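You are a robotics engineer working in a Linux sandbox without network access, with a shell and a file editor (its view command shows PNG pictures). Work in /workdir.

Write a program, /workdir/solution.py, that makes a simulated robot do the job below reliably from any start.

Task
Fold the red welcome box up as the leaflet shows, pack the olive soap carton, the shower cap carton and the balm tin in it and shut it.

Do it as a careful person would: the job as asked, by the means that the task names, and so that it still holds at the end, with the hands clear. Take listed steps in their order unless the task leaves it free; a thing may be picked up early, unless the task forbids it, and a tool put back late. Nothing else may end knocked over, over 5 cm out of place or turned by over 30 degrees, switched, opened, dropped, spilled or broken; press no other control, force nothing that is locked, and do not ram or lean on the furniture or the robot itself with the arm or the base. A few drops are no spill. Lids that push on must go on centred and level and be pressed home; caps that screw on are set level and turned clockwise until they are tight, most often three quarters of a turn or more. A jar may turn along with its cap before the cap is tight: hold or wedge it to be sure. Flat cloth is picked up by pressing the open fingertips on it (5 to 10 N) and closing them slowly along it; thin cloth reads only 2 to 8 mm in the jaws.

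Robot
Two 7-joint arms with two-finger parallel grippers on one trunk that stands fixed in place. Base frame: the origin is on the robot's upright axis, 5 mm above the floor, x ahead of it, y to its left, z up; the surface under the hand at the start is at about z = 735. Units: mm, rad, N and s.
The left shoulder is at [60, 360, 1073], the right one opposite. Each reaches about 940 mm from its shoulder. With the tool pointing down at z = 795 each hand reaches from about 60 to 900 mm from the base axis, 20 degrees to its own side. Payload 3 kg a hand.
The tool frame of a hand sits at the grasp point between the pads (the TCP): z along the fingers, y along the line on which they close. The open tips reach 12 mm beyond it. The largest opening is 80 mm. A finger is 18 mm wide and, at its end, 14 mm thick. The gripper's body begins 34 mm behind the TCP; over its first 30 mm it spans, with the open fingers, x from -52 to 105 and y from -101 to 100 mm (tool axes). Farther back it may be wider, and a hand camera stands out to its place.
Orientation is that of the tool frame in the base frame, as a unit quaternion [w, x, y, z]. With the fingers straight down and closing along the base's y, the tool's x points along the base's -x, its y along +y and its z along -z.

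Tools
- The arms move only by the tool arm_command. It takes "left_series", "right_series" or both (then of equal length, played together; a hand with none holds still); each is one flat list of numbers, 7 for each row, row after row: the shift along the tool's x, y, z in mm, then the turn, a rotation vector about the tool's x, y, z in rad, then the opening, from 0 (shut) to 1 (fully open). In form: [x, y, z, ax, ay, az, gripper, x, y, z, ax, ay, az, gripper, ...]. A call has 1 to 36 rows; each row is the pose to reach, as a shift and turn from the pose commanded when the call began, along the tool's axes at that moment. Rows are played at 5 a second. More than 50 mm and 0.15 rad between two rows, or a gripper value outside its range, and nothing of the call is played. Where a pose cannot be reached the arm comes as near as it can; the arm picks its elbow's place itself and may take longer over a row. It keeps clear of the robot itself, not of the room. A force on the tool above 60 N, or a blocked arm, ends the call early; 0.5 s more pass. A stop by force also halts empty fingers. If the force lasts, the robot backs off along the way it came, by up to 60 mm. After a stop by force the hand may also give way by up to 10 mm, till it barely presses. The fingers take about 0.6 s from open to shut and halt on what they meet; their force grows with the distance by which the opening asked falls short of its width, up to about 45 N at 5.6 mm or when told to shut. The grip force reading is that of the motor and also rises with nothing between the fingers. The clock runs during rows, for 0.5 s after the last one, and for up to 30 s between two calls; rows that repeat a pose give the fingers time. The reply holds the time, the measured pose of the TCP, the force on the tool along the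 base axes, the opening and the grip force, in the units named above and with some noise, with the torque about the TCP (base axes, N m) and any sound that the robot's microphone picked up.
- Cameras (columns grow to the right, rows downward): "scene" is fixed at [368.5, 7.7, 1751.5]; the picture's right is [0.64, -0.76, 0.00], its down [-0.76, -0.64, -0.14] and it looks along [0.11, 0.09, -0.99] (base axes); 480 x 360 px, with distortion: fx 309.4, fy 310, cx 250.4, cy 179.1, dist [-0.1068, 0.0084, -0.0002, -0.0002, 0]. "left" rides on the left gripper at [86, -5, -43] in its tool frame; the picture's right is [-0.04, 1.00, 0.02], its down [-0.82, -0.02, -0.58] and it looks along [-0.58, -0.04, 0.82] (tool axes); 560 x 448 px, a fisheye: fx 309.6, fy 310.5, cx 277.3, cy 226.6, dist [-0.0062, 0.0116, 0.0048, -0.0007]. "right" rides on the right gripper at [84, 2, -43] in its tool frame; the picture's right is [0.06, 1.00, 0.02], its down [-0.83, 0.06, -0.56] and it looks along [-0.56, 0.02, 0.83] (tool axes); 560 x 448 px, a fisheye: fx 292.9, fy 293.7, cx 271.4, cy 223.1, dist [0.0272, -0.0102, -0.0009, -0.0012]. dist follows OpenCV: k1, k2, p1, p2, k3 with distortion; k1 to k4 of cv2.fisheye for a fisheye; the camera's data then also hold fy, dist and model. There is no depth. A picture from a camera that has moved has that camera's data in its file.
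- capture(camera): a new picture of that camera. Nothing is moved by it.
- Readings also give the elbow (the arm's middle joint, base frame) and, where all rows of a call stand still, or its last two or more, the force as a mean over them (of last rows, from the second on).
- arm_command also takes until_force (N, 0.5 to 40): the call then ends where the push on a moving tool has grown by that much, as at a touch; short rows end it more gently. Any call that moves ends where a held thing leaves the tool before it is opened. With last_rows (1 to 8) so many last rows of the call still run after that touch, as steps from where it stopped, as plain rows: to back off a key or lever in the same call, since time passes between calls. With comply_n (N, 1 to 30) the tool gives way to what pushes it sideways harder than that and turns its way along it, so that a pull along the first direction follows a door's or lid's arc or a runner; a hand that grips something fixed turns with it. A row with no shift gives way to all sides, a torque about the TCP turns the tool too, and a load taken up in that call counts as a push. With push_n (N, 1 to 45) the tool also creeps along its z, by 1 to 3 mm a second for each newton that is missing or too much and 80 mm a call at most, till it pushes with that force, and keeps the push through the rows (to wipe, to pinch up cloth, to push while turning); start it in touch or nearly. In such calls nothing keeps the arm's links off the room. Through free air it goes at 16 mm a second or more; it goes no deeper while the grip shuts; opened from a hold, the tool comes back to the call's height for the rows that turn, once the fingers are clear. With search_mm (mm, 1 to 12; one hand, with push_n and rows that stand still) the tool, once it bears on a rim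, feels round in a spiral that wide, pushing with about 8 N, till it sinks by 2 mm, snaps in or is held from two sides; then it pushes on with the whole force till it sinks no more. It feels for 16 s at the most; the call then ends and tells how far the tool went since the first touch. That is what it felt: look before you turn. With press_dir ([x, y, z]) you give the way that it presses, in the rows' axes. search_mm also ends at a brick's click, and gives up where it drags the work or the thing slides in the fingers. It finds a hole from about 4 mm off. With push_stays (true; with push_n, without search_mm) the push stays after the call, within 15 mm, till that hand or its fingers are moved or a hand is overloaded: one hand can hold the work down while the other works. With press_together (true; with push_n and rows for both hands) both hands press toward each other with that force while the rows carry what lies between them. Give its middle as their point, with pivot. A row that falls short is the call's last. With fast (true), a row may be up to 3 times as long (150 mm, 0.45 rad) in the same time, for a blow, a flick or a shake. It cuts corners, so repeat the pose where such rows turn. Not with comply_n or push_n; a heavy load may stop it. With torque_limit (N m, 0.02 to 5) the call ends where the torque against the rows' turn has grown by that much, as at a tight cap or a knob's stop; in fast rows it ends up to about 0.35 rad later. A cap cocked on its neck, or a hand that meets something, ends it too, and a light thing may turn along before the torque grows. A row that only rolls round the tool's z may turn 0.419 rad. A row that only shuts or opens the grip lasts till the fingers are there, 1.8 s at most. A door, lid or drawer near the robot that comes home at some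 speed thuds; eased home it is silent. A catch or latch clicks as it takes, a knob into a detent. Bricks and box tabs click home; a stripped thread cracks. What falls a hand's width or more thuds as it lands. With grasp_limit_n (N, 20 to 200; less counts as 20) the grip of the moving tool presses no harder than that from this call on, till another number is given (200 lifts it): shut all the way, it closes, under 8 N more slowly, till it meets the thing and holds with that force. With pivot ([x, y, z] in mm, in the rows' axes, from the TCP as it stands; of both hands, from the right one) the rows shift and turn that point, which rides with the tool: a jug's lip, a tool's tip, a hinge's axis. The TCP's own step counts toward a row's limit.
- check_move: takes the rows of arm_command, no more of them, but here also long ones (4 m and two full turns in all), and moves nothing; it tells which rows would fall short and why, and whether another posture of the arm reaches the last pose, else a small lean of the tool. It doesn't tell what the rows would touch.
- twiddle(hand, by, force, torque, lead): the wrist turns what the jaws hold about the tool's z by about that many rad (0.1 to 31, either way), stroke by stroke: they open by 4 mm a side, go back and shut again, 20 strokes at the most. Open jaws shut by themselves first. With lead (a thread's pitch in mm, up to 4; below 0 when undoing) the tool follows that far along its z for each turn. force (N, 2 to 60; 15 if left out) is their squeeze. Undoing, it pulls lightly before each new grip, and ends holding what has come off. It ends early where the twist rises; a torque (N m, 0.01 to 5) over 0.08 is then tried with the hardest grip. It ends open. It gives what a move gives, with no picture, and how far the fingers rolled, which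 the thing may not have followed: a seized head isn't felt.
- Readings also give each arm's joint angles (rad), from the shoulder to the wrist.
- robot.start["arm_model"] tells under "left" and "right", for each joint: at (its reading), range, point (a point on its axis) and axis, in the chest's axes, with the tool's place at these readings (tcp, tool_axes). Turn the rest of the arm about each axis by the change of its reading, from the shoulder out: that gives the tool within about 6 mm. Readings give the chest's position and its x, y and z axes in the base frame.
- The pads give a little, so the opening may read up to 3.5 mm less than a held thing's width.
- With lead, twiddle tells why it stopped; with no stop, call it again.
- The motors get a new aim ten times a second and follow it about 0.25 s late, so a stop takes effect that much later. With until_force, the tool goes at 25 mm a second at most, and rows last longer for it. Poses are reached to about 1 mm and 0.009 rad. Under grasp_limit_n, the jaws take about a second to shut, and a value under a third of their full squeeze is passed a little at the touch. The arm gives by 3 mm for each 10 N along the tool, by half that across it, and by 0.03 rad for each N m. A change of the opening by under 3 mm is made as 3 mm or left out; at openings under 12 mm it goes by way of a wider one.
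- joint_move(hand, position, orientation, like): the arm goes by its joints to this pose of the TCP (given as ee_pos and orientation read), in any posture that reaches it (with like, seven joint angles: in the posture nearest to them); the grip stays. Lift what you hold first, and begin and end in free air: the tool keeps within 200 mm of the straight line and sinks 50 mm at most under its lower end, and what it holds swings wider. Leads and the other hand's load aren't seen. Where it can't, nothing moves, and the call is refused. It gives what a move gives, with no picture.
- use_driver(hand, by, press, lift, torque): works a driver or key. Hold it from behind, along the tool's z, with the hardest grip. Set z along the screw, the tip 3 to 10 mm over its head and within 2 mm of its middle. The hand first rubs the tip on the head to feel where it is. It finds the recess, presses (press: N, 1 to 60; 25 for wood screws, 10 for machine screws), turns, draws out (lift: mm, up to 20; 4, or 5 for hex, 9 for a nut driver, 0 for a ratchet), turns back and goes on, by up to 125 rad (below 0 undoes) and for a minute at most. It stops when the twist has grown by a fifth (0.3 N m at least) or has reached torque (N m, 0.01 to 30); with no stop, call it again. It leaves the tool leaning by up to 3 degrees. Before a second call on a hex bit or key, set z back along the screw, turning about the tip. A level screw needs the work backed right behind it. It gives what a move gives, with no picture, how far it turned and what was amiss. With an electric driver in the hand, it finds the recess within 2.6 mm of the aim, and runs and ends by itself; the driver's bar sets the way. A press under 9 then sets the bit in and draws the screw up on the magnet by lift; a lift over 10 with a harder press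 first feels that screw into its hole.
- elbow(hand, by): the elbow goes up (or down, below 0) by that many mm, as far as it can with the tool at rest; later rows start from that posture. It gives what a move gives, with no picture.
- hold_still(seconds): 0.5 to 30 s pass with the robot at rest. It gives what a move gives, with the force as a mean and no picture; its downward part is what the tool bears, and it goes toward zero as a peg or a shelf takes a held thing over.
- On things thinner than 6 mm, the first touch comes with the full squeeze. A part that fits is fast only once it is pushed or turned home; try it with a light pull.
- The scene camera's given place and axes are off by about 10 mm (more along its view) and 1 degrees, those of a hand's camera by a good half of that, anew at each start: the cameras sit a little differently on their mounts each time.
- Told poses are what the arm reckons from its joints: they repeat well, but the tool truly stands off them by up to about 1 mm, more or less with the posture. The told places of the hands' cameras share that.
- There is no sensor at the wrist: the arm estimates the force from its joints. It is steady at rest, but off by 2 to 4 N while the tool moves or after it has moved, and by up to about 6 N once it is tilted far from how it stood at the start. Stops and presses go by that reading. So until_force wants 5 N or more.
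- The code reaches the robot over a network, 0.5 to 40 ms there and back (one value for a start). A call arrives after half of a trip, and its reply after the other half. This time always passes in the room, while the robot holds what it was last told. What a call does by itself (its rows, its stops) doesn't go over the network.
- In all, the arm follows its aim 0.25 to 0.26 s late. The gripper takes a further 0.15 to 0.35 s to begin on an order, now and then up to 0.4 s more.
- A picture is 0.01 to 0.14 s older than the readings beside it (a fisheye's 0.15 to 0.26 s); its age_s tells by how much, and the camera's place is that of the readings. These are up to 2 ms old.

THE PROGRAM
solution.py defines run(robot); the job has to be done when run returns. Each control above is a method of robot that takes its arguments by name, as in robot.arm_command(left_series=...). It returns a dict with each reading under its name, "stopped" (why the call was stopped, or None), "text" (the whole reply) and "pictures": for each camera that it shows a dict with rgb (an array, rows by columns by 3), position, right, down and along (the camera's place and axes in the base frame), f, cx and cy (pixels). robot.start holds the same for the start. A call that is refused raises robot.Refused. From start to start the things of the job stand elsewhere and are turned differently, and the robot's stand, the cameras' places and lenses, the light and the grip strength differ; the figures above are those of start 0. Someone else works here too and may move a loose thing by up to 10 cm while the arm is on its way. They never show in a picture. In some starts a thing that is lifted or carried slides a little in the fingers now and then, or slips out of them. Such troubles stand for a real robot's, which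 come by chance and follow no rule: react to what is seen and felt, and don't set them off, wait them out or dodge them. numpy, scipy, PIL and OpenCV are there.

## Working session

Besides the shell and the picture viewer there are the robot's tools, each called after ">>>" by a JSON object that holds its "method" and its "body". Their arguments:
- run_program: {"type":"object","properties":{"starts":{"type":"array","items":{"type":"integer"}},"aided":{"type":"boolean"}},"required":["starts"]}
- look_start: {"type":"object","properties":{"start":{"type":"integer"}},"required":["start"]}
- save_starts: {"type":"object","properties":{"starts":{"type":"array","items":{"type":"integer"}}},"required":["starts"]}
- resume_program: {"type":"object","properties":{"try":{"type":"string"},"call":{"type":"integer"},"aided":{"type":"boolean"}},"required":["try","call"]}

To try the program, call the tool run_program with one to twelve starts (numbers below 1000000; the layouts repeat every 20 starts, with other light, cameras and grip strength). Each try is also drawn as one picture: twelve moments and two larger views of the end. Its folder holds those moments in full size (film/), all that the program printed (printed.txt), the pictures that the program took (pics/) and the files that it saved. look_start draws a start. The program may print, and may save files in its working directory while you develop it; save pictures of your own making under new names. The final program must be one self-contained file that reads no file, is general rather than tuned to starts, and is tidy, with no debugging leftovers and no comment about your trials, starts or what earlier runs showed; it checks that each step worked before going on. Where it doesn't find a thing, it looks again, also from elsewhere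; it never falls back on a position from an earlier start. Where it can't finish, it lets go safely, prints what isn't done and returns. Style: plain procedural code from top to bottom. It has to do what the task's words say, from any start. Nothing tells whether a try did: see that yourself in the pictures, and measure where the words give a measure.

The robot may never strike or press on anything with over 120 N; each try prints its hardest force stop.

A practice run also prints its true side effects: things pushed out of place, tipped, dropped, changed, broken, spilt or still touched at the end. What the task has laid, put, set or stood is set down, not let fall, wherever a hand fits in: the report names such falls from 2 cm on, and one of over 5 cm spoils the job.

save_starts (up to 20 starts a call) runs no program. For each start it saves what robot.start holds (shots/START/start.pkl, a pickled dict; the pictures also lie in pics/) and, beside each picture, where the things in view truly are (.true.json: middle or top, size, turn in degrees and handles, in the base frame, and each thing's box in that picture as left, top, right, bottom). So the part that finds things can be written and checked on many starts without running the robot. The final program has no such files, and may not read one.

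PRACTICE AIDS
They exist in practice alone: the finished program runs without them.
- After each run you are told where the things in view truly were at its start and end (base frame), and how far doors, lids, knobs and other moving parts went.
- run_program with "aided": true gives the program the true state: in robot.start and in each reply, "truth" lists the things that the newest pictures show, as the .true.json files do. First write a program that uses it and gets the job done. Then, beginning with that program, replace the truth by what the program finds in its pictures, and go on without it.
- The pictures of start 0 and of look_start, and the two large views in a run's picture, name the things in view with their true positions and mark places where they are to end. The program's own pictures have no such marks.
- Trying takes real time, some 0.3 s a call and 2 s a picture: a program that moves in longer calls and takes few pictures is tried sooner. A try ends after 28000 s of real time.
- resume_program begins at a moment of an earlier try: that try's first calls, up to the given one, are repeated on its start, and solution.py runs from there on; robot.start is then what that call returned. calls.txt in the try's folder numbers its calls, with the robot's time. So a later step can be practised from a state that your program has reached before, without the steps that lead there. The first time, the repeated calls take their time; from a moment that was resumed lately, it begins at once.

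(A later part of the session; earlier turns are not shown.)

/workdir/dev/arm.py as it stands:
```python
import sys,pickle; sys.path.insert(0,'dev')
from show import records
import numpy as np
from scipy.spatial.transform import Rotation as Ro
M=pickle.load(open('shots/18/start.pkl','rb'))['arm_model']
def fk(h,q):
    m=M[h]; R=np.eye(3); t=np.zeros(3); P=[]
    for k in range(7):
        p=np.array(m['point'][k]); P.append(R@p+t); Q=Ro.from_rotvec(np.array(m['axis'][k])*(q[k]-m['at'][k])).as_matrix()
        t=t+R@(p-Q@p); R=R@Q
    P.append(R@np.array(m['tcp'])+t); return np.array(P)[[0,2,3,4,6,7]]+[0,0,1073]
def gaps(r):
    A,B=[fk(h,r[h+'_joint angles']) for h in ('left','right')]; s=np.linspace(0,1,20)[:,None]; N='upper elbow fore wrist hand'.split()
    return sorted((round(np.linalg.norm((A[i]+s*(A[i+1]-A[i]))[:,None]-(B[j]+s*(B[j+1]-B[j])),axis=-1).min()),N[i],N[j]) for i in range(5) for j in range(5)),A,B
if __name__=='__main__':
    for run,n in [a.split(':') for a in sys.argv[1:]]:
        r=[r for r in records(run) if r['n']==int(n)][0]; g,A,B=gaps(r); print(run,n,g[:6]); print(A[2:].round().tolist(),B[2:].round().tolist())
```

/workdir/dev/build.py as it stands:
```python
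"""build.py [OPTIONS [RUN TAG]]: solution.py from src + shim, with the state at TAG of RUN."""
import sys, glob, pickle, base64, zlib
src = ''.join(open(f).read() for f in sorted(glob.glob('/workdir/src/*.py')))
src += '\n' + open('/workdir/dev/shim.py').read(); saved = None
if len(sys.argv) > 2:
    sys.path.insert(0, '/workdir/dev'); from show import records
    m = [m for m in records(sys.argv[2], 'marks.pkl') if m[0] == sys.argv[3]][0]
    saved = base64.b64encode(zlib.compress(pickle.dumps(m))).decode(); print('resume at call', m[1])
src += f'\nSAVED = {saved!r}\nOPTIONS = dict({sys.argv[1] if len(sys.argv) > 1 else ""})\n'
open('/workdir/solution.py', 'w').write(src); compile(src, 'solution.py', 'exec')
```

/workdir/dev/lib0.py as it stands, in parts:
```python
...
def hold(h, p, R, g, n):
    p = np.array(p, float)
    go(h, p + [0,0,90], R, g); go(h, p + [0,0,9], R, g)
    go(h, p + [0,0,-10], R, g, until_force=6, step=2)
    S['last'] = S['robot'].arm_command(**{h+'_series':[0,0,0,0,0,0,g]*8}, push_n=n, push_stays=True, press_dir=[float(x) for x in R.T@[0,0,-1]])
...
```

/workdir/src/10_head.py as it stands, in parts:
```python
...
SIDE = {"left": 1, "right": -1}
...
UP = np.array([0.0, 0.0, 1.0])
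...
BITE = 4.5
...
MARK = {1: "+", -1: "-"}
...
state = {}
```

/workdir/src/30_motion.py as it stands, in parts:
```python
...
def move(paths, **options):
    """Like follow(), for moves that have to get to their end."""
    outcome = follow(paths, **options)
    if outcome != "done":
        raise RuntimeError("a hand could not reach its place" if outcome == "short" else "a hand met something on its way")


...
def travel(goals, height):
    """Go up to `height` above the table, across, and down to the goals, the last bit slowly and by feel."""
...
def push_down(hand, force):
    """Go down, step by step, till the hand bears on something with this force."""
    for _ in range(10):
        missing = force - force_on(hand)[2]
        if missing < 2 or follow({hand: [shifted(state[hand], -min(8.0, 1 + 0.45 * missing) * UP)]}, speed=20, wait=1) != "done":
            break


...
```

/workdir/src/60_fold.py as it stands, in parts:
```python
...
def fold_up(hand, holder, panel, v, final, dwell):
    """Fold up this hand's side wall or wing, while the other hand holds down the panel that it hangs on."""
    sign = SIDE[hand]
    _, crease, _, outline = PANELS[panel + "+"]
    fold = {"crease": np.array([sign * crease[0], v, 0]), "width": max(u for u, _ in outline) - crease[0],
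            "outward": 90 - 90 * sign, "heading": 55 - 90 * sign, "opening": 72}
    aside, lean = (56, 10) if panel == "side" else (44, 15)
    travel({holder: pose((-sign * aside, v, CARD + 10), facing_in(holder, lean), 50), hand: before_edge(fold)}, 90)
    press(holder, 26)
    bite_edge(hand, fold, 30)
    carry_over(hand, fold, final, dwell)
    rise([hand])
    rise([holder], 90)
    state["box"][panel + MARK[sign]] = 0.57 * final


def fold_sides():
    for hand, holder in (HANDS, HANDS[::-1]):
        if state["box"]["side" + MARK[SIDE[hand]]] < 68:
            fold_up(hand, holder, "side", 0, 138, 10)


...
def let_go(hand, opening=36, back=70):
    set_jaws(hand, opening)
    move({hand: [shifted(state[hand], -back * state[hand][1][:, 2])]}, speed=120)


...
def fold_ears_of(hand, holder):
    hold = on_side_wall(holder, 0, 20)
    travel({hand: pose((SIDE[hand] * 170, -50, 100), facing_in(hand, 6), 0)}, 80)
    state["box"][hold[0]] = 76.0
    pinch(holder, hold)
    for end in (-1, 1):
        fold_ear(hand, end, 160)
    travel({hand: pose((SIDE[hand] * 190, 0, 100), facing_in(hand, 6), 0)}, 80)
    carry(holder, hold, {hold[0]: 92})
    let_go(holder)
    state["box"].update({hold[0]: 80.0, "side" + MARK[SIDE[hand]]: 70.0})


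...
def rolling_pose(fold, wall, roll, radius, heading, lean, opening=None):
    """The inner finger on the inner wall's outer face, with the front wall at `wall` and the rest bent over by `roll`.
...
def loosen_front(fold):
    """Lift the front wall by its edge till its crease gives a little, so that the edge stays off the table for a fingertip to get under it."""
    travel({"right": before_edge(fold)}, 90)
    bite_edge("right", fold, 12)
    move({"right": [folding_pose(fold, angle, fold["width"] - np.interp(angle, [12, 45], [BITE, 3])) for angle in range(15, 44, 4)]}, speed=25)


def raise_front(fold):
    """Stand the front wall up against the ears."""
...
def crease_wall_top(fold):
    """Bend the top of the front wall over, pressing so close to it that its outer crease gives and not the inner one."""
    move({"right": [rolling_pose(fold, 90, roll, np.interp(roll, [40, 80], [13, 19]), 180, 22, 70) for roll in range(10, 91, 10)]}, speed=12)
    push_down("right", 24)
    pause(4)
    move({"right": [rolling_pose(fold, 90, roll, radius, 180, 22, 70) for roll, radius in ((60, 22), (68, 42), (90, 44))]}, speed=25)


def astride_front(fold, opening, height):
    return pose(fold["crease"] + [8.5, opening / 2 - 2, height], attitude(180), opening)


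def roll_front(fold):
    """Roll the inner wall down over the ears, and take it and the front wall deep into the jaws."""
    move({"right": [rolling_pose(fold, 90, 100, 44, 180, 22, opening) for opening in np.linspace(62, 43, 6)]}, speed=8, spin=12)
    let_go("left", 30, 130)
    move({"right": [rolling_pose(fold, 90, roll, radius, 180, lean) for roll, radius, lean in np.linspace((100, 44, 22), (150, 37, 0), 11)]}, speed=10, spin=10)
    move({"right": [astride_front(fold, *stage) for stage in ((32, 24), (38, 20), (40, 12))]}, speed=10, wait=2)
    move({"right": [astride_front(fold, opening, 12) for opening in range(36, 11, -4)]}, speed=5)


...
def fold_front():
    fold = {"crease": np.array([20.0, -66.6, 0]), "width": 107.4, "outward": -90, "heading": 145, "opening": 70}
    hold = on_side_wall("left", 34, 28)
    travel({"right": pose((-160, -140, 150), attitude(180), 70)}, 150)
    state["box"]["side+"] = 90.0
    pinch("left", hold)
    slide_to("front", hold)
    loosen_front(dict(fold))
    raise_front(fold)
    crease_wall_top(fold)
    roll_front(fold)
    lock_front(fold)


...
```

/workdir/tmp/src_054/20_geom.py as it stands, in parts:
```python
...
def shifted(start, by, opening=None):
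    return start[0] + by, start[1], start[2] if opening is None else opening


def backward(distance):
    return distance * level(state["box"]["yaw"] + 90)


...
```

```bash
cd /workdir && for r in 059_start48 059_start47; do G=1 python3 dev/show.py $r fold_sides,fold_ears | grep -E " S[+-][0-9]" | sed -E 's/ [LRlr]\([^)]*\)F\([^)]*\)(w[0-9.]*)?//g' | cut -c1-110; done; for d in runs/057* runs/059* runs/047*; do echo $d $(grep "look fold_sides" $d/log.txt | grep -oE "S[+-]=[0-9]+") $(grep "look fold_ears" $d/log.txt | grep -oE "S[+-]=[0-9]+"); done
```

```text
52 t102 box(-1,2,0,0) S+28
53 t106 box(0,2,0,0) S+134
55 t118 S+80
65 t138 S-25 [L.body~S+:7 L.body~FE+:7 L.body~BE+:8 R.f+~S-:-3]
66 t142 S-134 [L.body~S+:7 L.body~FE+:7 L.body~BE+:8]
68 t154 S-80 [L.body~S+:7 L.body~BE+:8]
79 t172 S+76 [L.cam~BE+:-9]
82 t179 box(-1,3,0,0) S-74 FE-152 [L.cam~BE+:-9]
88 t192 box(0,1,1,0) S-72 BE-153 [L.cam~BE+:-9 L.body~R.block:25]
93 t202 S+92 [L.cam~BE+:-9]
94 t204 S+80 [L.cam~BE+:-9]
100 t218 box(1,2,0,0) S-75
103 t224 S+72 FE+151
114 t248 S-92
115 t250 S-80
52 t95 box(1,-1,0,0) S+29
53 t100 S+135 FE+-1 BE+-1
55 t112 S+80 FE+-1 BE+-1
65 t131 box(3,-2,0,0) S-26
66 t135 S-134
68 t148 S-79 [L.body~S+:8]
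80 t167 box(0,1,0,0) S+76 [L.cam~BE+:-11]
83 t174 S-72 FE-153 [L.cam~BE+:-11]
89 t188 box(0,0,0,0) S-70 BE-152 [L.cam~BE+:-11 L.body~R.block:25]
94 t198 box(1,1,0,0) S+92 [L.cam~BE+:-11]
95 t200 box(0,1,0,0) S+80 [L.cam~BE+:-10]
101 t213 box(-1,1,0,0) S-76
104 t220 box(0,3,1,0) S+73 FE+152
110 t234 box(0,1,0,0) S+72 BE+154 [L.block~R.body:25]
111 t237 box(0,2,0,0) S+71 [L.block~R.body:26]
115 t244 S-92
116 t245 box(0,3,0,0) S-80
runs/057_start40 S+=80 S-=80 S+=72 S-=80
runs/057_start41 S+=80 S-=79 S+=72 S-=80
runs/057_start43 S+=80 S-=79 S+=72 S-=80
runs/057_start45 S+=80 S-=80 S+=69 S-=80
runs/057_start49 S+=80 S-=79 S+=71 S-=80
runs/057_start52 S+=80 S-=80 S+=73 S-=81
runs/059_start42 S+=80 S-=79 S+=71 S-=80
runs/059_start47 S+=80 S-=79 S+=70 S-=80
runs/059_start48 S+=80 S-=80 S+=72 S-=80
runs/059_start50 S+=80 S-=79 S+=71 S-=80
runs/059_start55 S+=80 S-=80 S+=70 S-=80
runs/059_start65 S+=80 S-=80 S+=72 S-=80
runs/059_start72 S+=80 S-=79 S+=72 S-=80
runs/047_start40 S+=80 S-=79 S+=69 S-=80
runs/047_start43 S+=80 S-=79 S+=70 S-=80
runs/047_start44 S+=80 S-=79 S+=69 S-=80
runs/047_start45 S+=80 S-=79
runs/047_start49 S+=81 S-=80 S+=69 S-=80
runs/047_start52 S+=80 S-=80 S+=73 S-=80
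runs/047_start55 S+=80 S-=79 S+=71 S-=80
runs/047_start56 S+=80 S-=79 S+=72 S-=80
```

```bash
cd /workdir && G=1 python3 dev/show.py 059_start48 fold_front+ | cut -c1-230 | head -24; grep look runs/059_start48/log.txt | tail -3
```

```text
== fold_front+
201 t404 R(-160.5,-140.5,149.7)F(2,1,0)w70.0 box(0,2,0,0) S+80 S-80 FE+86 FE-86 BE+86 BE-85 FW52 WT36 IW72
202 t407 L(86.2,51.9,80.9)F(2,0,0)w44.0
203 t408 L(86.6,51.3,61.1)F(2,-1,-1)
204 t410 L(86.5,34.5,28.7)F(2,1,-1) [L.body~BE+:6]
205 t412 L(86.5,34.5,29.2)F(3,1,1)w2.8 box(-1,2,0,0) S+90 FE+87
206 t413 L(82.9,19.3,29.2)F(3,0,1) box(-5,-10,-2,0) FW50
207 t416 R(-0.1,-227.0,26.4)F(0,1,0) box(-1,2,0,0)
208 t417 R(-0.3,-226.7,7.3)F(0,1,0)
209 t420 R(0.2,-226.4,-1.0)F(1,1,0) STOP 
210 t422 R(-0.6,-212.6,-0.9)F(1,0,0)
211 t425 R(-0.9,-206.1,19.8)F(0,2,0)
212 t429 R(-1.0,-182.0,70.2)F(0,1,0)
213 t430 R(-0.6,-227.0,26.1)F(0,1,1)
214 t431 R(-0.9,-227.2,7.4)F(1,0,0)
215 t434 R(-0.1,-226.4,-0.9)F(0,1,-1) STOP 
216 t436 R(-0.9,-212.7,-1.0)F(0,0,1)
217 t439 R(-0.7,-206.3,20.2)F(0,0,-1)
218 t446 R(28.2,-106.8,53.6)F(0,1,0)
219 t451 R(28.4,-62.9,42.2)F(1,0,3) S-84 FE+89 FE-115 FW74 [L.block~R.body:22]
220 t456 R(28.7,-44.7,39.1)F(-2,-5,1)w49.3 box(0,5,0,0) S-92 FE-125 FW82 WT24 IW88 [L.body~R.body:19]
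221 t458 L(85.8,34.5,29.2)F(3,-1,0)w29.8 box(-1,8,0,1) S+83 [L.body~BE+:6 L.body~R.body:16]
222 t460 L(85.7,95.4,144.1)F(4,0,-1) FE-124
223 t464 R(28.9,-42.4,45.8)F(-15,5,35)w45.0 box(0,8,0,0) FE-122 FW84 WT12 IW99
# look fold_front wrong 0.006 share 0.67 0.81 x=595(+3,+1) y=162(-14,-2) yaw=27(-2,0) FW=52(+38,+3) WT=36(+54,0) IW=72(+18,-2) S+=80(+10,0) S-=80(+10,+5)
# look fold_front+ wrong 0.008 share 0.76 0.77 x=591(+7,+2) y=167(-19,-1) yaw=27(-2,0) FW=52(+3,+3) WT=28(+7,+1) IW=72(-2,-4) S+=80(+10,+1) S-=80(+5,+4)
# look fold_front++ wrong 0.007 share 0.79 0.71 x=595(+3,+1) y=163(-15,-2) yaw=27(-2,0) FW=52(+3,+3) WT=29(0,0) IW=72(-3,-3) S+=80(+10,+1) S-=80(+4,+4)
```

```bash
cd /workdir && python3 - <<'E'
import sys; sys.path.insert(0,'dev'); from ed import *
sub('60','np.interp(roll, [40, 80], [13, 19])','np.interp(roll, [30, 80], [13, 24])','push_down("right", 24)','push_down("right", 16)',
'''(90, 44))]}, speed=25)
''','''(90, 44))]}, speed=25)
    move({"right": [rolling_pose(fold, 90, 100, 44, 180, 22, opening) for opening in np.linspace(62, 43, 6)]}, speed=8, spin=12)


def regain_front(fold, wall, roll):
    """Bring a front wall that is creased, but has sprung back, upright again."""
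    fold["crease"] = fold["crease"] + [0, BITE, 0]
    path = [rolling_pose(fold, angle, roll, 44, 180, 22, 43) for angle in np.linspace(wall, 90, 8)]
    travel({"right": shifted(path[0], backward(-8) + 3 * UP)}, 110)
    move({"right": path}, speed=15, until_force=25)
''',
'''    move({"right": [rolling_pose(fold, 90, 100, 44, 180, 22, opening) for opening in np.linspace(62, 43, 6)]}, speed=8, spin=12)
    let_go("left", 30, 130)''','''    let_go("left", 30, 130)''',
'11)]}, speed=10, spin=10)','11)]}, speed=10, spin=10, until_force=30)','(40, 12))]}, speed=10, wait=2)','(40, 12))]}, speed=10, wait=2, until_force=30)',
'''    loosen_front(dict(fold))
    raise_front(fold)
    crease_wall_top(fold)
''','''    roll = state["box"]["wall top"] + state["box"]["inner wall"]
    if roll > 80:
        regain_front(fold, state["box"]["front wall"], min(roll, 120))
    else:
        loosen_front(dict(fold))
        raise_front(fold)
        crease_wall_top(fold)
''',
'(56, 10) if panel','(50, 10) if panel','< 68:\n            fold_up(hand, holder, "side", 0, 138, 10)','< 75:\n            fold_up(hand, holder, "side", 0, 149, 10)','>= 68','>= 75',
'state["box"][hold[0]] = 76.0','state["box"][hold[0]] = 83.0','{hold[0]: 80.0, "side" + MARK[SIDE[hand]]: 70.0}','{hold[0]: 87.0, "side" + MARK[SIDE[hand]]: 77.0}')
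E
python3 dev/build.py "tolerate=8"
```

```text
(no output)
```

>>> {"method": "run_program", "body": {"starts": [48,42,50,55,51,53], "aided": true}}

```text
start 48: the program ran to its end; ended at 953 s after 439 calls; force stops 0; side effects: none; picture: runs/063_start48/film.png
truly, at the start (base frame, mm): red welcome box middle [686.0, 209.0, 741.0], turned 158.0 degrees; olive soap carton middle [622.0, -186.0, 754.0], turned -103.0 degrees; red welcome box inside top [685.0, 207.0, 742.0], turned 158.0 degrees; shower cap carton middle [533.0, -172.0, 752.0], turned 102.0 degrees; balm tin middle [707.0, -176.0, 752.0], turned -24.0 degrees; red welcome box right front ear middle [618.0, 337.0, 741.0], turned to -0.0 degrees (shut 90.0, open 0.0); toiletries tray middle [617.0, -174.0, 745.0], turned -102.0 degrees; red welcome box right side middle [582.0, 252.0, 741.0], turned to -0.0 degrees (shut 90.0, open 0.0); red welcome box front wall middle [721.0, 294.0, 741.0], turned to -0.0 degrees (shut 90.0, open 0.0); red welcome box wall top middle [732.0, 321.0, 741.0], turned to -0.0 degrees (shut 90.0, open 0.0); red welcome box inner wall middle [743.0, 347.0, 741.0], turned to -0.0 degrees (shut 90.0, open 0.0); red welcome box right back ear middle [547.0, 167.0, 741.0], turned to 0.0 degrees (shut 90.0, open 0.0); red welcome box lid flap middle [586.0, -33.0, 741.0], turned to 0.0 degrees (shut 90.0, open 0.0); fire extinguisher middle [764.0, -517.0, 906.0], turned 167.0 degrees; red welcome box back wall middle [651.0, 124.0, 741.0], turned to -0.0 degrees (shut 90.0, open 0.0); red welcome box right lid wing middle [523.0, 79.0, 741.0], turned to 0.0 degrees (shut 90.0, open 0.0)
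truly, at the end (base frame, mm): red welcome box left lid wing middle [492.0, 3.0, 773.0], turned to 90.0 degrees (shut 90.0, open 0.0); red welcome box left side middle [487.0, 1.0, 766.0], turned to 89.2 degrees (shut 90.0, open 0.0); red welcome box wall top middle [575.0, -61.0, 792.0], turned to 86.4 degrees (shut 90.0, open 0.0); red welcome box right lid wing middle [656.0, 6.0, 773.0], turned to 89.8 degrees (shut 90.0, open 0.0); red welcome box right side middle [661.0, 4.0, 766.0], turned to 89.2 degrees (shut 90.0, open 0.0); red welcome box back wall middle [573.0, 69.0, 766.0], turned to 89.9 degrees (shut 90.0, open 0.0); red welcome box lid middle [574.0, 7.0, 792.0], turned to 89.9 degrees (shut 90.0, open 0.0); red welcome box lid flap middle [575.0, -54.0, 771.0], turned to 90.2 degrees (shut 90.0, open 0.0); red welcome box front wall middle [575.0, -65.0, 766.0], turned to 89.4 degrees (shut 90.0, open 0.0); red welcome box inner wall middle [575.0, -58.0, 767.0], turned to 92.8 degrees (shut 90.0, open 0.0); toiletries tray middle [617.0, -174.0, 745.0], turned -102.0 degrees; box leaflet middle [1015.0, -71.0, 872.0], turned -88.0 degrees; dispenser board middle [803.0, 42.0, 531.0], turned -103.0 degrees
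truly, parts that move: red welcome box right front ear turns from 90 (shut) to 0 (open) degrees: -0 at the start, -9.8 to 150.6 on the way, 89.6 at the end; red welcome box right side turns from 90 (shut) to 0 (open) degrees: -0 at the start, -0.1 to 139.3 on the way, 89.2 at the end; red welcome box front wall turns from 90 (shut) to 0 (open) degrees: -0 at the start, -0 to 91.3 on the way, 89.4 at the end; red welcome box wall top turns from 90 (shut) to 0 (open) degrees: -0 at the start, -0 to 97.6 on the way, 86.4 at the end; red welcome box inner wall turns from 90 (shut) to 0 (open) degrees: -0 at the start, -0 to 109.7 on the way, 92.8 at the end; red welcome box right back ear turns from 90 (shut) to 0 (open) degrees: 0 at the start, -9.7 to 151 on the way, 89.6 at the end; red welcome box lid flap turns from 90 (shut) to 0 (open) degrees: 0 at the start, -0.7 to 115.2 on the way, 90.2 at the end; red welcome box back wall turns from 90 (shut) to 0 (open) degrees: -0 at the start, -0.4 to 90.5 on the way, 89.9 at the end
Trouble when trying to fold in the ears: a hand could not reach its place
Not yet done: fold in the ears
Trouble when trying to fold and lock the front wall: the table was not felt before the card's edge
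Not yet done: fold and lock the front wall

start 42: the program ran to its end; ended at 875 s after 416 calls; force stops 0; side effects: none; picture: runs/063_start42/film.png
truly, at the start (base frame, mm): red welcome box middle [559.0, 136.0, 750.0], turned -15.0 degrees; olive soap carton middle [500.0, -95.0, 763.0], turned -144.0 degrees; red welcome box inside top [559.0, 138.0, 752.0], turned -15.0 degrees; shower cap carton middle [443.0, -150.0, 762.0], turned -64.0 degrees; balm tin middle [441.0, -223.0, 762.0], turned -102.0 degrees; toiletries tray middle [460.0, -159.0, 755.0], turned 158.0 degrees; red welcome box left side middle [450.0, 165.0, 750.0], turned to -0.0 degrees (shut 90.0, open 0.0); red welcome box back wall middle [582.0, 225.0, 750.0], turned to -0.0 degrees (shut 90.0, open 0.0); red welcome box left back ear middle [474.0, 254.0, 750.0], turned to 0.0 degrees (shut 90.0, open 0.0); red welcome box inner wall middle [520.0, -8.0, 750.0], turned to -0.0 degrees (shut 90.0, open 0.0); red welcome box front wall middle [535.0, 47.0, 750.0], turned to -0.0 degrees (shut 90.0, open 0.0); red welcome box left front ear middle [427.0, 75.0, 750.0], turned to -0.0 degrees (shut 90.0, open 0.0); red welcome box lid middle [604.0, 310.0, 750.0], turned to -0.0 degrees (shut 90.0, open 0.0); red welcome box left lid wing middle [507.0, 338.0, 750.0], turned to 0.0 degrees (shut 90.0, open 0.0); red welcome box wall top middle [528.0, 19.0, 750.0], turned to -0.0 degrees (shut 90.0, open 0.0); fire extinguisher middle [611.0, -519.0, 914.0], turned 169.0 degrees
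truly, at the end (base frame, mm): red welcome box wall top middle [517.0, -16.0, 801.0], turned to 91.1 degrees (shut 90.0, open 0.0); red welcome box left lid wing middle [448.0, 66.0, 781.0], turned to 89.5 degrees (shut 90.0, open 0.0); red welcome box back wall middle [540.0, 113.0, 776.0], turned to 87.6 degrees (shut 90.0, open 0.0); red welcome box left side middle [443.0, 62.0, 776.0], turned to 89.6 degrees (shut 90.0, open 0.0); red welcome box front wall middle [516.0, -19.0, 776.0], turned to 89.5 degrees (shut 90.0, open 0.0); red welcome box lid flap middle [518.0, -8.0, 778.0], turned to 85.0 degrees (shut 90.0, open 0.0); red welcome box inner wall middle [517.0, -13.0, 776.0], turned to 89.4 degrees (shut 90.0, open 0.0); red welcome box right lid wing middle [609.0, 36.0, 781.0], turned to 90.5 degrees (shut 90.0, open 0.0); red welcome box lid middle [529.0, 54.0, 800.0], turned to 93.4 degrees (shut 90.0, open 0.0); red welcome box right side middle [613.0, 31.0, 776.0], turned to 90.6 degrees (shut 90.0, open 0.0); toiletries tray middle [460.0, -159.0, 755.0], turned 158.0 degrees; box leaflet middle [848.0, -9.0, 881.0], turned -113.0 degrees; yellow t-shirt middle [802.0, 454.0, 777.0], its own corners (two of the hem, then the upper outer ends) [[744.0, 483.0, 750.0], [755.0, 392.0, 750.0], [780.0, 360.0, 750.0], [775.0, 543.0, 750.0]], the middle of its top edge [896.0, 414.0, 750.0], 20% lying open
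truly, parts that move: red welcome box left side turns from 90 (shut) to 0 (open) degrees: -0 at the start, -0 to 139.9 on the way, 89.6 at the end; red welcome box back wall turns from 90 (shut) to 0 (open) degrees: -0 at the start, -0.6 to 90.5 on the way, 87.6 at the end; red welcome box left back ear turns from 90 (shut) to 0 (open) degrees: 0 at the start, -11 to 154.7 on the way, 89.5 at the end; red welcome box inner wall turns from 90 (shut) to 0 (open) degrees: -0 at the start, -0 to 108.6 on the way, 89.4 at the end; red welcome box front wall turns from 90 (shut) to 0 (open) degrees: -0 at the start, -0 to 91.4 on the way, 89.5 at the end; red welcome box left front ear turns from 90 (shut) to 0 (open) degrees: -0 at the start, -11.1 to 151.4 on the way, 89.6 at the end; red welcome box lid turns from 90 (shut) to 0 (open) degrees: -0 at the start, -0.4 to 94.2 on the way, 93.4 at the end; red welcome box left lid wing turns from 90 (shut) to 0 (open) degrees: 0 at the start, 0 to 153.5 on the way, 89.5 at the end

start 50: the program ran to its end; ended at 830 s after 387 calls; force stops 0; side effects: none; picture: runs/063_start50/film.png
truly, at the start (base frame, mm): red welcome box middle [517.0, 195.0, 732.0], turned -177.0 degrees; olive soap carton middle [429.0, -197.0, 744.0], turned -143.0 degrees; red welcome box inside top [517.0, 193.0, 733.0], turned -177.0 degrees; shower cap carton middle [500.0, -209.0, 743.0], turned -141.0 degrees; balm tin middle [368.0, -137.0, 743.0], turned -124.0 degrees; red welcome box right side middle [405.0, 190.0, 732.0], turned to -0.0 degrees (shut 90.0, open 0.0); red welcome box front wall middle [513.0, 287.0, 732.0], turned to -0.0 degrees (shut 90.0, open 0.0); red welcome box right front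 ear middle [401.0, 282.0, 732.0], turned to -0.0 degrees (shut 90.0, open 0.0); red welcome box wall top middle [512.0, 316.0, 732.0], turned to -0.0 degrees (shut 90.0, open 0.0); red welcome box back wall middle [521.0, 103.0, 732.0], turned to -0.0 degrees (shut 90.0, open 0.0); red welcome box right back ear middle [410.0, 98.0, 732.0], turned to 0.0 degrees (shut 90.0, open 0.0); fire extinguisher middle [619.0, -464.0, 895.0], turned 173.0 degrees; red welcome box inner wall middle [510.0, 345.0, 732.0], turned to -0.0 degrees (shut 90.0, open 0.0); red welcome box left side middle [629.0, 200.0, 732.0], turned to -0.0 degrees (shut 90.0, open 0.0); red welcome box left front ear middle [625.0, 293.0, 732.0], turned to -0.0 degrees (shut 90.0, open 0.0); red welcome box left back ear middle [633.0, 109.0, 732.0], turned to 0.0 degrees (shut 90.0, open 0.0)
truly, at the end (base frame, mm): red welcome box wall top middle [515.0, -38.0, 783.0], turned to 89.3 degrees (shut 90.0, open 0.0); red welcome box left lid wing middle [445.0, 42.0, 763.0], turned to 91.2 degrees (shut 90.0, open 0.0); red welcome box back wall middle [535.0, 92.0, 757.0], turned to 87.5 degrees (shut 90.0, open 0.0); red welcome box left side middle [439.0, 39.0, 757.0], turned to 89.4 degrees (shut 90.0, open 0.0); red welcome box right lid wing middle [606.0, 16.0, 763.0], turned to 89.4 degrees (shut 90.0, open 0.0); red welcome box lid flap middle [516.0, -29.0, 761.0], turned to 86.7 degrees (shut 90.0, open 0.0); red welcome box front wall middle [514.0, -41.0, 757.0], turned to 89.4 degrees (shut 90.0, open 0.0); red welcome box inner wall middle [515.0, -34.0, 758.0], turned to 90.1 degrees (shut 90.0, open 0.0); red welcome box lid middle [526.0, 32.0, 782.0], turned to 92.9 degrees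 (shut 90.0, open 0.0); red welcome box right side middle [610.0, 12.0, 757.0], turned to 89.9 degrees (shut 90.0, open 0.0); toiletries tray middle [445.0, -191.0, 736.0], turned 73.0 degrees; box leaflet middle [795.0, -32.0, 863.0], turned -93.0 degrees; yellow t-shirt middle [740.0, 520.0, 758.0], its own corners (two of the hem, then the upper outer ends) [[680.0, 546.0, 732.0], [698.0, 456.0, 732.0], [724.0, 425.0, 731.0], [706.0, 607.0, 731.0]], the middle of its top edge [836.0, 487.0, 732.0], 20% lying open
truly, parts that move: red welcome box right side turns from 90 (shut) to 0 (open) degrees: -0 at the start, -0 to 141.1 on the way, 89.9 at the end; red welcome box front wall turns from 90 (shut) to 0 (open) degrees: -0 at the start, -0 to 91.4 on the way, 89.4 at the end; red welcome box right front ear turns from 90 (shut) to 0 (open) degrees: -0 at the start, -13.5 to 153 on the way, 89.6 at the end; red welcome box wall top turns from 90 (shut) to 0 (open) degrees: -0 at the start, -0.4 to 97.5 on the way, 89.3 at the end; red welcome box back wall turns from 90 (shut) to 0 (open) degrees: -0 at the start, -0.3 to 90.5 on the way, 87.5 at the end; red welcome box right back ear turns from 90 (shut) to 0 (open) degrees: 0 at the start, -13.4 to 152.9 on the way, 89.5 at the end; red welcome box inner wall turns from 90 (shut) to 0 (open) degrees: -0 at the start, -0.1 to 108.5 on the way, 90.1 at the end; red welcome box left side turns from 90 (shut) to 0 (open) degrees: -0 at the start, -0 to 140.8 on the way, 89.4 at the end

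start 55: the program ran to its end; ended at 922 s after 427 calls; force stops 0; side effects: none; picture: runs/063_start55/film.png
truly, at the start (base frame, mm): red welcome box middle [671.0, 201.0, 732.0], turned 120.0 degrees; olive soap carton middle [601.0, -223.0, 744.0], turned 107.0 degrees; red welcome box inside top [670.0, 200.0, 733.0], turned 120.0 degrees; shower cap carton middle [521.0, -228.0, 743.0], turned 121.0 degrees; balm tin middle [660.0, -186.0, 744.0], turned 142.0 degrees; red welcome box right back ear middle [535.0, 251.0, 732.0], turned to 0.0 degrees (shut 90.0, open 0.0); red welcome box back wall middle [592.0, 154.0, 732.0], turned to -0.0 degrees (shut 90.0, open 0.0); red welcome box right lid wing middle [463.0, 195.0, 732.0], turned to 0.0 degrees (shut 90.0, open 0.0); red welcome box right side middle [614.0, 298.0, 732.0], turned to 0.0 degrees (shut 90.0, open 0.0); red welcome box lid middle [517.0, 110.0, 732.0], turned to -0.0 degrees (shut 90.0, open 0.0); red welcome box lid flap middle [446.0, 68.0, 732.0], turned to 0.0 degrees (shut 90.0, open 0.0); red welcome box right front ear middle [694.0, 344.0, 732.0], turned to -0.0 degrees (shut 90.0, open 0.0); toiletries tray middle [604.0, -207.0, 736.0], turned -78.0 degrees; red welcome box left back ear middle [649.0, 58.0, 732.0], turned to 0.0 degrees (shut 90.0, open 0.0); red welcome box left lid wing middle [565.0, 21.0, 732.0], turned to 0.0 degrees (shut 90.0, open 0.0); red welcome box front wall middle [751.0, 248.0, 732.0], turned to -0.0 degrees (shut 90.0, open 0.0)
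truly, at the end (base frame, mm): red welcome box middle [562.0, -34.0, 732.0], turned 5.0 degrees; balm tin middle [609.0, -24.0, 743.0], turned 158.0 degrees; red welcome box lid flap middle [557.0, 21.0, 899.0], turned to 57.5 degrees (shut 90.0, open 0.0); red welcome box wall top middle [567.0, -97.0, 783.0], turned to 86.6 degrees (shut 90.0, open 0.0); red welcome box front wall middle [568.0, -100.0, 757.0], turned to 89.4 degrees (shut 90.0, open 0.0); red welcome box inner wall middle [567.0, -93.0, 758.0], turned to 92.5 degrees (shut 90.0, open 0.0); red welcome box lid middle [554.0, 52.0, 832.0], turned to 50.2 degrees (shut 90.0, open 0.0); red welcome box right side middle [648.0, -26.0, 757.0], turned to 89.1 degrees (shut 90.0, open 0.0); red welcome box left lid wing middle [474.0, 26.0, 831.0], turned to 89.3 degrees (shut 90.0, open 0.0); toiletries tray middle [603.0, -205.0, 736.0], turned -78.0 degrees; red welcome box right lid wing middle [638.0, 41.0, 831.0], turned to 88.9 degrees (shut 90.0, open 0.0); red welcome box right back ear middle [614.0, 36.0, 758.0], turned to 86.5 degrees (shut 90.0, open 0.0); red welcome box left back ear middle [498.0, 26.0, 758.0], turned to 86.5 degrees (shut 90.0, open 0.0); red welcome box back wall middle [554.0, 49.0, 752.0], turned to 51.2 degrees (shut 90.0, open 0.0); red welcome box left side middle [475.0, -41.0, 757.0], turned to 89.0 degrees (shut 90.0, open 0.0); box leaflet middle [967.0, -61.0, 863.0], turned -95.0 degrees
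truly, parts that move: red welcome box right back ear turns from 90 (shut) to 0 (open) degrees: 0 at the start, -11.6 to 152 on the way, 86.5 at the end; red welcome box back wall turns from 90 (shut) to 0 (open) degrees: -0 at the start, -0.3 to 90.5 on the way, 51.2 at the end; red welcome box right lid wing turns from 90 (shut) to 0 (open) degrees: 0 at the start, 0 to 154 on the way, 88.9 at the end; red welcome box right side turns from 90 (shut) to 0 (open) degrees: 0 at the start, -0.1 to 140.2 on the way, 89.1 at the end; red welcome box lid turns from 90 (shut) to 0 (open) degrees: -0 at the start, -0.8 to 85.1 on the way, 50.2 at the end; red welcome box lid flap turns from 90 (shut) to 0 (open) degrees: 0 at the start, -0.5 to 127.3 on the way, 57.5 at the end; red welcome box right front ear turns from 90 (shut) to 0 (open) degrees: -0 at the start, -11.6 to 151.4 on the way, 89.6 at the end; red welcome box left back ear turns from 90 (shut) to 0 (open) degrees: 0 at the start, -10 to 149.2 on the way, 86.5 at the end
Trouble when trying to fold in the ears: a hand could not reach its place
Not yet done: fold in the ears
Trouble when trying to shut the lid: a hand met something on its way
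Trouble when trying to shut the lid: a hand met something on its way
Not yet done: shut the lid
Not yet done: shut the lid
Trouble when trying to shut the lid: a hand met something on its way
Trouble when trying to shut the lid: a hand met something on its way
Not yet done: shut the lid

start 51: the program ran to its end; ended at 853 s after 383 calls; force stops 0; side effects: none; picture: runs/063_start51/film.png
truly, at the start (base frame, mm): red welcome box middle [620.0, 204.0, 745.0], turned 162.0 degrees; olive soap carton middle [520.0, -197.0, 758.0], turned -96.0 degrees; red welcome box inside top [619.0, 203.0, 746.0], turned 162.0 degrees; shower cap carton middle [592.0, -187.0, 757.0], turned 140.0 degrees; balm tin middle [658.0, -162.0, 756.0], turned 133.0 degrees; red welcome box front wall middle [648.0, 292.0, 745.0], turned to -0.0 degrees (shut 90.0, open 0.0); red welcome box right front ear middle [541.0, 326.0, 745.0], turned to -0.0 degrees (shut 90.0, open 0.0); red welcome box right side middle [513.0, 238.0, 745.0], turned to -0.0 degrees (shut 90.0, open 0.0); red welcome box wall top middle [657.0, 320.0, 745.0], turned to -0.0 degrees (shut 90.0, open 0.0); red welcome box inner wall middle [665.0, 347.0, 745.0], turned to -0.0 degrees (shut 90.0, open 0.0); red welcome box right back ear middle [485.0, 151.0, 745.0], turned to 0.0 degrees (shut 90.0, open 0.0); red welcome box back wall middle [592.0, 116.0, 745.0], turned to -0.0 degrees (shut 90.0, open 0.0); red welcome box left front ear middle [755.0, 258.0, 745.0], turned to -0.0 degrees (shut 90.0, open 0.0); red welcome box left side middle [727.0, 170.0, 745.0], turned to -0.0 degrees (shut 90.0, open 0.0); toiletries tray middle [580.0, -182.0, 750.0], turned -76.0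 degrees; red welcome box left back ear middle [699.0, 83.0, 745.0], turned to 0.0 degrees (shut 90.0, open 0.0)
truly, at the end (base frame, mm): red welcome box right back ear middle [608.0, 94.0, 770.0], turned to 89.5 degrees (shut 90.0, open 0.0); red welcome box left side middle [465.0, 28.0, 770.0], turned to 89.7 degrees (shut 90.0, open 0.0); red welcome box left lid wing middle [469.0, 33.0, 774.0], turned to 89.7 degrees (shut 90.0, open 0.0); red welcome box wall top middle [552.0, -34.0, 796.0], turned to 83.8 degrees (shut 90.0, open 0.0); red welcome box right lid wing middle [633.0, 36.0, 774.0], turned to 89.9 degrees (shut 90.0, open 0.0); red welcome box right side middle [638.0, 31.0, 770.0], turned to 90.3 degrees (shut 90.0, open 0.0); red welcome box back wall middle [550.0, 97.0, 770.0], turned to 87.7 degrees (shut 90.0, open 0.0); red welcome box lid middle [551.0, 36.0, 793.0], turned to 94.8 degrees (shut 90.0, open 0.0); red welcome box front wall middle [552.0, -37.0, 770.0], turned to 89.5 degrees (shut 90.0, open 0.0); red welcome box inner wall middle [552.0, -30.0, 771.0], turned to 95.4 degrees (shut 90.0, open 0.0); red welcome box lid flap middle [552.0, -26.0, 770.0], turned to 85.0 degrees (shut 90.0, open 0.0); box leaflet middle [886.0, 68.0, 876.0], turned -98.0 degrees; toiletries tray middle [580.0, -182.0, 750.0], turned -76.0 degrees
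truly, parts that move: red welcome box front wall turns from 90 (shut) to 0 (open) degrees: -0 at the start, -0 to 91.4 on the way, 89.5 at the end; red welcome box right front ear turns from 90 (shut) to 0 (open) degrees: -0 at the start, -10.6 to 153.4 on the way, 89.6 at the end; red welcome box right side turns from 90 (shut) to 0 (open) degrees: -0 at the start, -0 to 139.7 on the way, 90.3 at the end; red welcome box wall top turns from 90 (shut) to 0 (open) degrees: -0 at the start, -0 to 97.4 on the way, 83.8 at the end; red welcome box inner wall turns from 90 (shut) to 0 (open) degrees: -0 at the start, -0 to 103.3 on the way, 95.4 at the end; red welcome box right back ear turns from 90 (shut) to 0 (open) degrees: 0 at the start, -10.6 to 152.7 on the way, 89.5 at the end; red welcome box back wall turns from 90 (shut) to 0 (open) degrees: -0 at the start, -0.7 to 90.5 on the way, 87.7 at the end; red welcome box left front ear turns from 90 (shut) to 0 (open) degrees: -0 at the start, -12.1 to 152.9 on the way, 89.6 at the end
Trouble when trying to fold in the ears: a hand could not reach its place
Not yet done: fold in the ears

start 53: the program ran to its end; ended at 838 s after 387 calls; force stops 0; side effects: none; picture: runs/063_start53/film.png
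truly, at the start (base frame, mm): red welcome box middle [508.0, 214.0, 747.0], turned 174.0 degrees; olive soap carton middle [447.0, -182.0, 760.0], turned -23.0 degrees; red welcome box inside top [508.0, 212.0, 749.0], turned 174.0 degrees; shower cap carton middle [521.0, -225.0, 759.0], turned -133.0 degrees; balm tin middle [595.0, -259.0, 759.0], turned -77.0 degrees; toiletries tray middle [529.0, -206.0, 752.0], turned -113.0 degrees; fire extinguisher middle [712.0, -462.0, 912.0], turned 176.0 degrees; box leaflet middle [844.0, 133.0, 878.0], turned -94.0 degrees; red welcome box left side middle [619.0, 201.0, 747.0], turned to -0.0 degrees (shut 90.0, open 0.0); red welcome box left front ear middle [629.0, 293.0, 747.0], turned to -0.0 degrees (shut 90.0, open 0.0); red welcome box lid flap middle [479.0, -46.0, 747.0], turned to 0.0 degrees (shut 90.0, open 0.0); red welcome box left back ear middle [609.0, 110.0, 747.0], turned to 0.0 degrees (shut 90.0, open 0.0); red welcome box front wall middle [518.0, 305.0, 747.0], turned to -0.0 degrees (shut 90.0, open 0.0); red welcome box wall top middle [521.0, 334.0, 747.0], turned to -0.0 degrees (shut 90.0, open 0.0); red welcome box inner wall middle [524.0, 362.0, 747.0], turned to -0.0 degrees (shut 90.0, open 0.0); red welcome box back wall middle [498.0, 122.0, 747.0], turned to -0.0 degrees (shut 90.0, open 0.0)
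truly, at the end (base frame, mm): red welcome box right back ear middle [632.0, 32.0, 773.0], turned to 89.5 degrees (shut 90.0, open 0.0); red welcome box left lid wing middle [493.0, -28.0, 778.0], turned to 89.9 degrees (shut 90.0, open 0.0); red welcome box left side middle [489.0, -33.0, 773.0], turned to 89.5 degrees (shut 90.0, open 0.0); red welcome box wall top middle [576.0, -95.0, 798.0], turned to 89.2 degrees (shut 90.0, open 0.0); red welcome box right lid wing middle [657.0, -26.0, 778.0], turned to 90.1 degrees (shut 90.0, open 0.0); red welcome box right side middle [662.0, -31.0, 773.0], turned to 90.4 degrees (shut 90.0, open 0.0); red welcome box back wall middle [575.0, 36.0, 773.0], turned to 87.6 degrees (shut 90.0, open 0.0); box leaflet middle [844.0, 133.0, 878.0], turned -94.0 degrees; red welcome box lid middle [575.0, -25.0, 797.0], turned to 93.8 degrees (shut 90.0, open 0.0); red welcome box front wall middle [576.0, -99.0, 773.0], turned to 89.4 degrees (shut 90.0, open 0.0); red welcome box lid flap middle [576.0, -87.0, 774.0], turned to 85.9 degrees (shut 90.0, open 0.0); red welcome box inner wall middle [576.0, -92.0, 773.0], turned to 90.2 degrees (shut 90.0, open 0.0); toiletries tray middle [529.0, -206.0, 752.0], turned -113.0 degrees; fire extinguisher middle [712.0, -462.0, 912.0], turned 176.0 degrees
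truly, parts that move: red welcome box left side turns from 90 (shut) to 0 (open) degrees: -0 at the start, -0 to 139.8 on the way, 89.5 at the end; red welcome box left front ear turns from 90 (shut) to 0 (open) degrees: -0 at the start, -10.8 to 151.1 on the way, 89.6 at the end; red welcome box lid flap turns from 90 (shut) to 0 (open) degrees: 0 at the start, -0.3 to 114.9 on the way, 85.9 at the end; red welcome box left back ear turns from 90 (shut) to 0 (open) degrees: 0 at the start, -10.8 to 153.6 on the way, 89.5 at the end; red welcome box front wall turns from 90 (shut) to 0 (open) degrees: -0 at the start, -0 to 91.4 on the way, 89.4 at the end; red welcome box wall top turns from 90 (shut) to 0 (open) degrees: -0 at the start, -0.2 to 97.6 on the way, 89.2 at the end; red welcome box inner wall turns from 90 (shut) to 0 (open) degrees: -0 at the start, -0 to 108.8 on the way, 90.2 at the end; red welcome box back wall turns from 90 (shut) to 0 (open) degrees: -0 at the start, -0.5 to 90.5 on the way, 87.6 at the end
```

```bash
cd /workdir; python3 dev/elb.py 063; for s in 48 55 51; do python3 dev/show.py 063_start$s fold_ears | grep -B1 SHORT | cut -c1-250; done; G=1 python3 dev/show.py 063_start48 fold_front | head -12 | cut -c1-200;  G=1 python3 dev/show.py 063_start55 shut | head -34 | cut -c1-260
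```

```text
063_start42  (107, 'hand', 'hand', 'fold_front', 159)
063_start48 shut:31@422(elbow,j3=0.3) (108, 'hand', 'hand', 'fold_front', 179)
063_start50  (106, 'hand', 'hand', 'fold_front', 150)
063_start51 shut:40@366(elbow,j3=0.4) (105, 'hand', 'hand', 'fold_front', 146)
063_start53  (105, 'hand', 'hand', 'fold_front', 150)
063_start55 shut:-4@372(elbow,j3=0.3)! (107, 'hand', 'hand', 'fold_front', 134)
96 t207 R(-120.7,97.5,16.8)F(0,0,2)
97 t210 R(-58.7,42.2,30.0)F(2,1,1) box(0,2,0,0) S-78 BE-147 | right hand SHORT: row 17 (row 17: the arm would meet the other arm; short by 7.0 mm and 0.07 rad)
98 t212 R(-58.2,42.5,30.3)F(2,0,0)w29.9 BE-155
99 t214 R(-66.7,49.4,83.7)F(0,0,0) box(0,3,0,0) S-68 BE-83 | right hand SHORT: row 5 (row 5: the arm would meet the other arm; short by 10.0 mm and 0.0 rad)
75 t153 R(-121.0,97.2,16.9)F(-1,-1,0) box(0,2,0,0)
76 t157 R(-54.1,45.2,30.3)F(1,1,2) S-80 BE-141 | right hand SHORT: row 16 (row 16: the arm would meet the other arm; short by 4.0 mm and 0.035 rad)
77 t159 R(-54.8,45.6,30.3)F(1,1,1)w30.0 S-77 BE-149
78 t160 R(-65.8,53.1,81.4)F(-1,-2,0) S-67 BE-80 | right hand SHORT: row 5 (row 5: the arm would meet the other arm; short by 13.0 mm and 0.0 rad)
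86 t188 R(-121.0,98.4,16.4)F(0,1,1) box(1,0,0,0)
87 t192 R(-54.5,45.2,30.0)F(-1,1,0) S-79 BE-142 | right hand SHORT: row 16 (row 16: the arm would meet the other arm; short by 3.0 mm and 0.035 rad)
88 t193 R(-54.4,45.2,30.0)F(-1,1,0)w30.0 S-77 BE-150
89 t195 R(-65.8,52.5,78.8)F(-2,1,-1) S-68 BE-80 | right hand SHORT: row 5 (row 5: the arm would meet the other arm; short by 15.0 mm and 0.0 rad)
== fold_front
132 t282 R(-160.7,-139.8,149.4)F(2,1,1)w69.8 box(0,3,0,0) S+74 S-84 FE+85 FE-86 BE+86 BE-83
133 t286 L(85.8,51.9,81.2)F(2,-1,1)w44.0
134 t287 L(87.0,51.6,60.9)F(2,-3,1)
135 t289 L(86.0,34.9,29.3)F(1,-2,2)
136 t291 L(86.2,34.9,29.5)F(3,-2,2)w2.8 S+90
137 t295 L(83.5,-1.1,29.5)F(3,-2,0) box(-3,30,-40,0)
138 t298 R(-0.7,-227.0,26.1)F(1,1,0) box(0,2,0,0)
139 t299 R(-0.9,-226.6,7.6)F(0,1,1)
140 t302 R(-0.7,-226.8,-1.0)F(0,0,1) STOP 
141 t304 R(-0.5,-214.6,-1.0)F(0,-4,2)w69.2 box(0,4,0,0)
142 t307 l(87.4,36.3,29.6)F(4,8,-2) R(-0.8,-210.7,20.1)F(-1,-4,-1) box(0,5,-1,0) FW7 WT5 IW4
== shut
361 t743 box(0,3,0,0) S+90 S-89 FE+90 FE-90 BE+86 BE-85 FW89 WT87 IW93 BW38 W+90 W-91 FL65
362 t748 L(-88.8,378.4,269.3)F(0,1,0)w79.9 R(-107.5,-216.7,269.8)F(0,-1,0)w79.9 box(1,3,0,0)
363 t756 L(-27.4,324.4,80.4)F(0,2,-1)w66.0 R(85.0,-58.8,89.5)F(-1,1,2)w0.0
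364 t757 L(-26.8,324.9,61.2)F(-1,2,0) R(85.6,-58.3,69.8)F(0,2,5)
365 t759 R(85.5,-58.5,58.6)F(0,0,2) box(1,3,1,0) STOP 
366 t761 R(85.8,-58.6,58.4)F(-3,0,20)
367 t763 R(85.9,-58.6,58.4)F(-2,0,18)
368 t769 L(-28.1,69.4,126.5)F(-2,3,-1) r(86.3,-59.4,58.3)F(-1,-1,20) box(0,0,2,0) BE-90 BW90 LID16
369 t773 L(-27.9,43.4,63.8)F(-1,3,3) r(86.5,-58.8,58.3)F(0,1,20) box(0,1,2,0) LID58
370 t774 R(85.4,-97.7,83.0)F(1,2,2) BE+90 LID57 STOP stopped in row 6 (right hand): the arm was blocked (forearm  | the right forearm leant on something, up to 30 N
371 t776 R(85.5,-97.9,83.0)F(1,2,1)w30.0 box(0,0,2,0) | the right forearm leant on something, up to 9 N
372 t777 R(82.9,-97.7,85.4)F(1,1,3) box(0,1,2,0) STOP stopped in row 2 (right hand): the arm was blocked; the comm | the right forearm leant on something, up to 39 N
373 t778 L(-27.6,44.1,64.4)F(-2,2,2)w73.9 box(0,-4,2,0) LID54 | the right forearm leant on something, up to 13 N
374 t781 L(-28.2,75.7,189.2)F(-1,1,1) box(2,-12,5,13) LID30 | the right forearm leant on something, up to 16 N
375 t782 L(-28.3,75.3,190.4)F(0,2,1) R(82.0,-96.9,89.3)F(2,1,1) STOP stopped in row 2 (right hand): the arm was blocked; the comm | the right forearm leant on something, up to 23 N
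376 t783 R(82.3,-96.9,89.0)F(2,0,2)w38.0 | the right forearm leant on something, up to 11 N
377 t785 R(80.8,-97.1,91.3)F(1,0,2) STOP stopped in row 2 (right hand): the arm was blocked; the comm | the right forearm leant on something, up to 32 N
378 t786 L(-28.3,75.0,190.4)F(-1,1,2)w79.9
379 t787 L(-28.7,80.9,197.7)F(-2,1,2)
== shut+
380 t791 box(3,-26,6,0) BE+87 BE-86 BW49
381 t797 L(-89.5,377.9,270.0)F(-1,-2,1) R(-108.1,-217.1,269.7)F(-1,0,-1)w79.9
382 t800
383 t807 L(-27.6,324.1,81.0)F(1,2,-2)w66.0 R(84.8,-59.1,89.6)F(1,0,3)w0.0
384 t808 L(-27.6,324.4,61.3)F(1,3,0) R(85.6,-58.8,70.0)F(1,1,2)
385 t811 R(85.2,-58.7,58.3)F(1,1,4) STOP 
386 t812 R(87.4,-58.4,56.3)F(0,1,20) box(4,-26,6,1) S+89 BE+86 [R.f-~S+:-5]
387 t814 R(87.4,-58.4,56.3)F(0,1,20) [R.f-~S+:-5]
388 t821 L(-28.2,68.9,126.0)F(-1,2,0) r(86.7,-58.5,56.7)F(-1,1,20) box(3,-26,6,0) BE+88 BW67 LID37 [R.f-~S+:-3]
389 t824 L(-27.8,43.0,67.4)F(-3,4,13) r(86.7,-58.7,56.6)F(0,1,20) box(4,-27,6,0) BE+90 BE-89 BW76 LID57 [R.cam~table:7 R.f-~S+:-3]
390 t826 l(-27.8,42.3,65.8)F(-2,1,9) R(85.1,-102.6,85.7)F(2,3,1) BW77 FL52 | the right forearm leant on something, up to 9 N
391 t827 R(15.1,-99.1,104.4)F(0,0,1)w77.9 box(4,-26,6,0) BE+91 BE-90 | the right forearm leant on something, up to 10 N
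392 t830 l(-26.6,45.1,67.3)F(-2,7,12) R(13.5,-55.7,83.2)F(0,-4,-2) box(5,-27,6,0) BE-89 BW79 LID50 FL109
```

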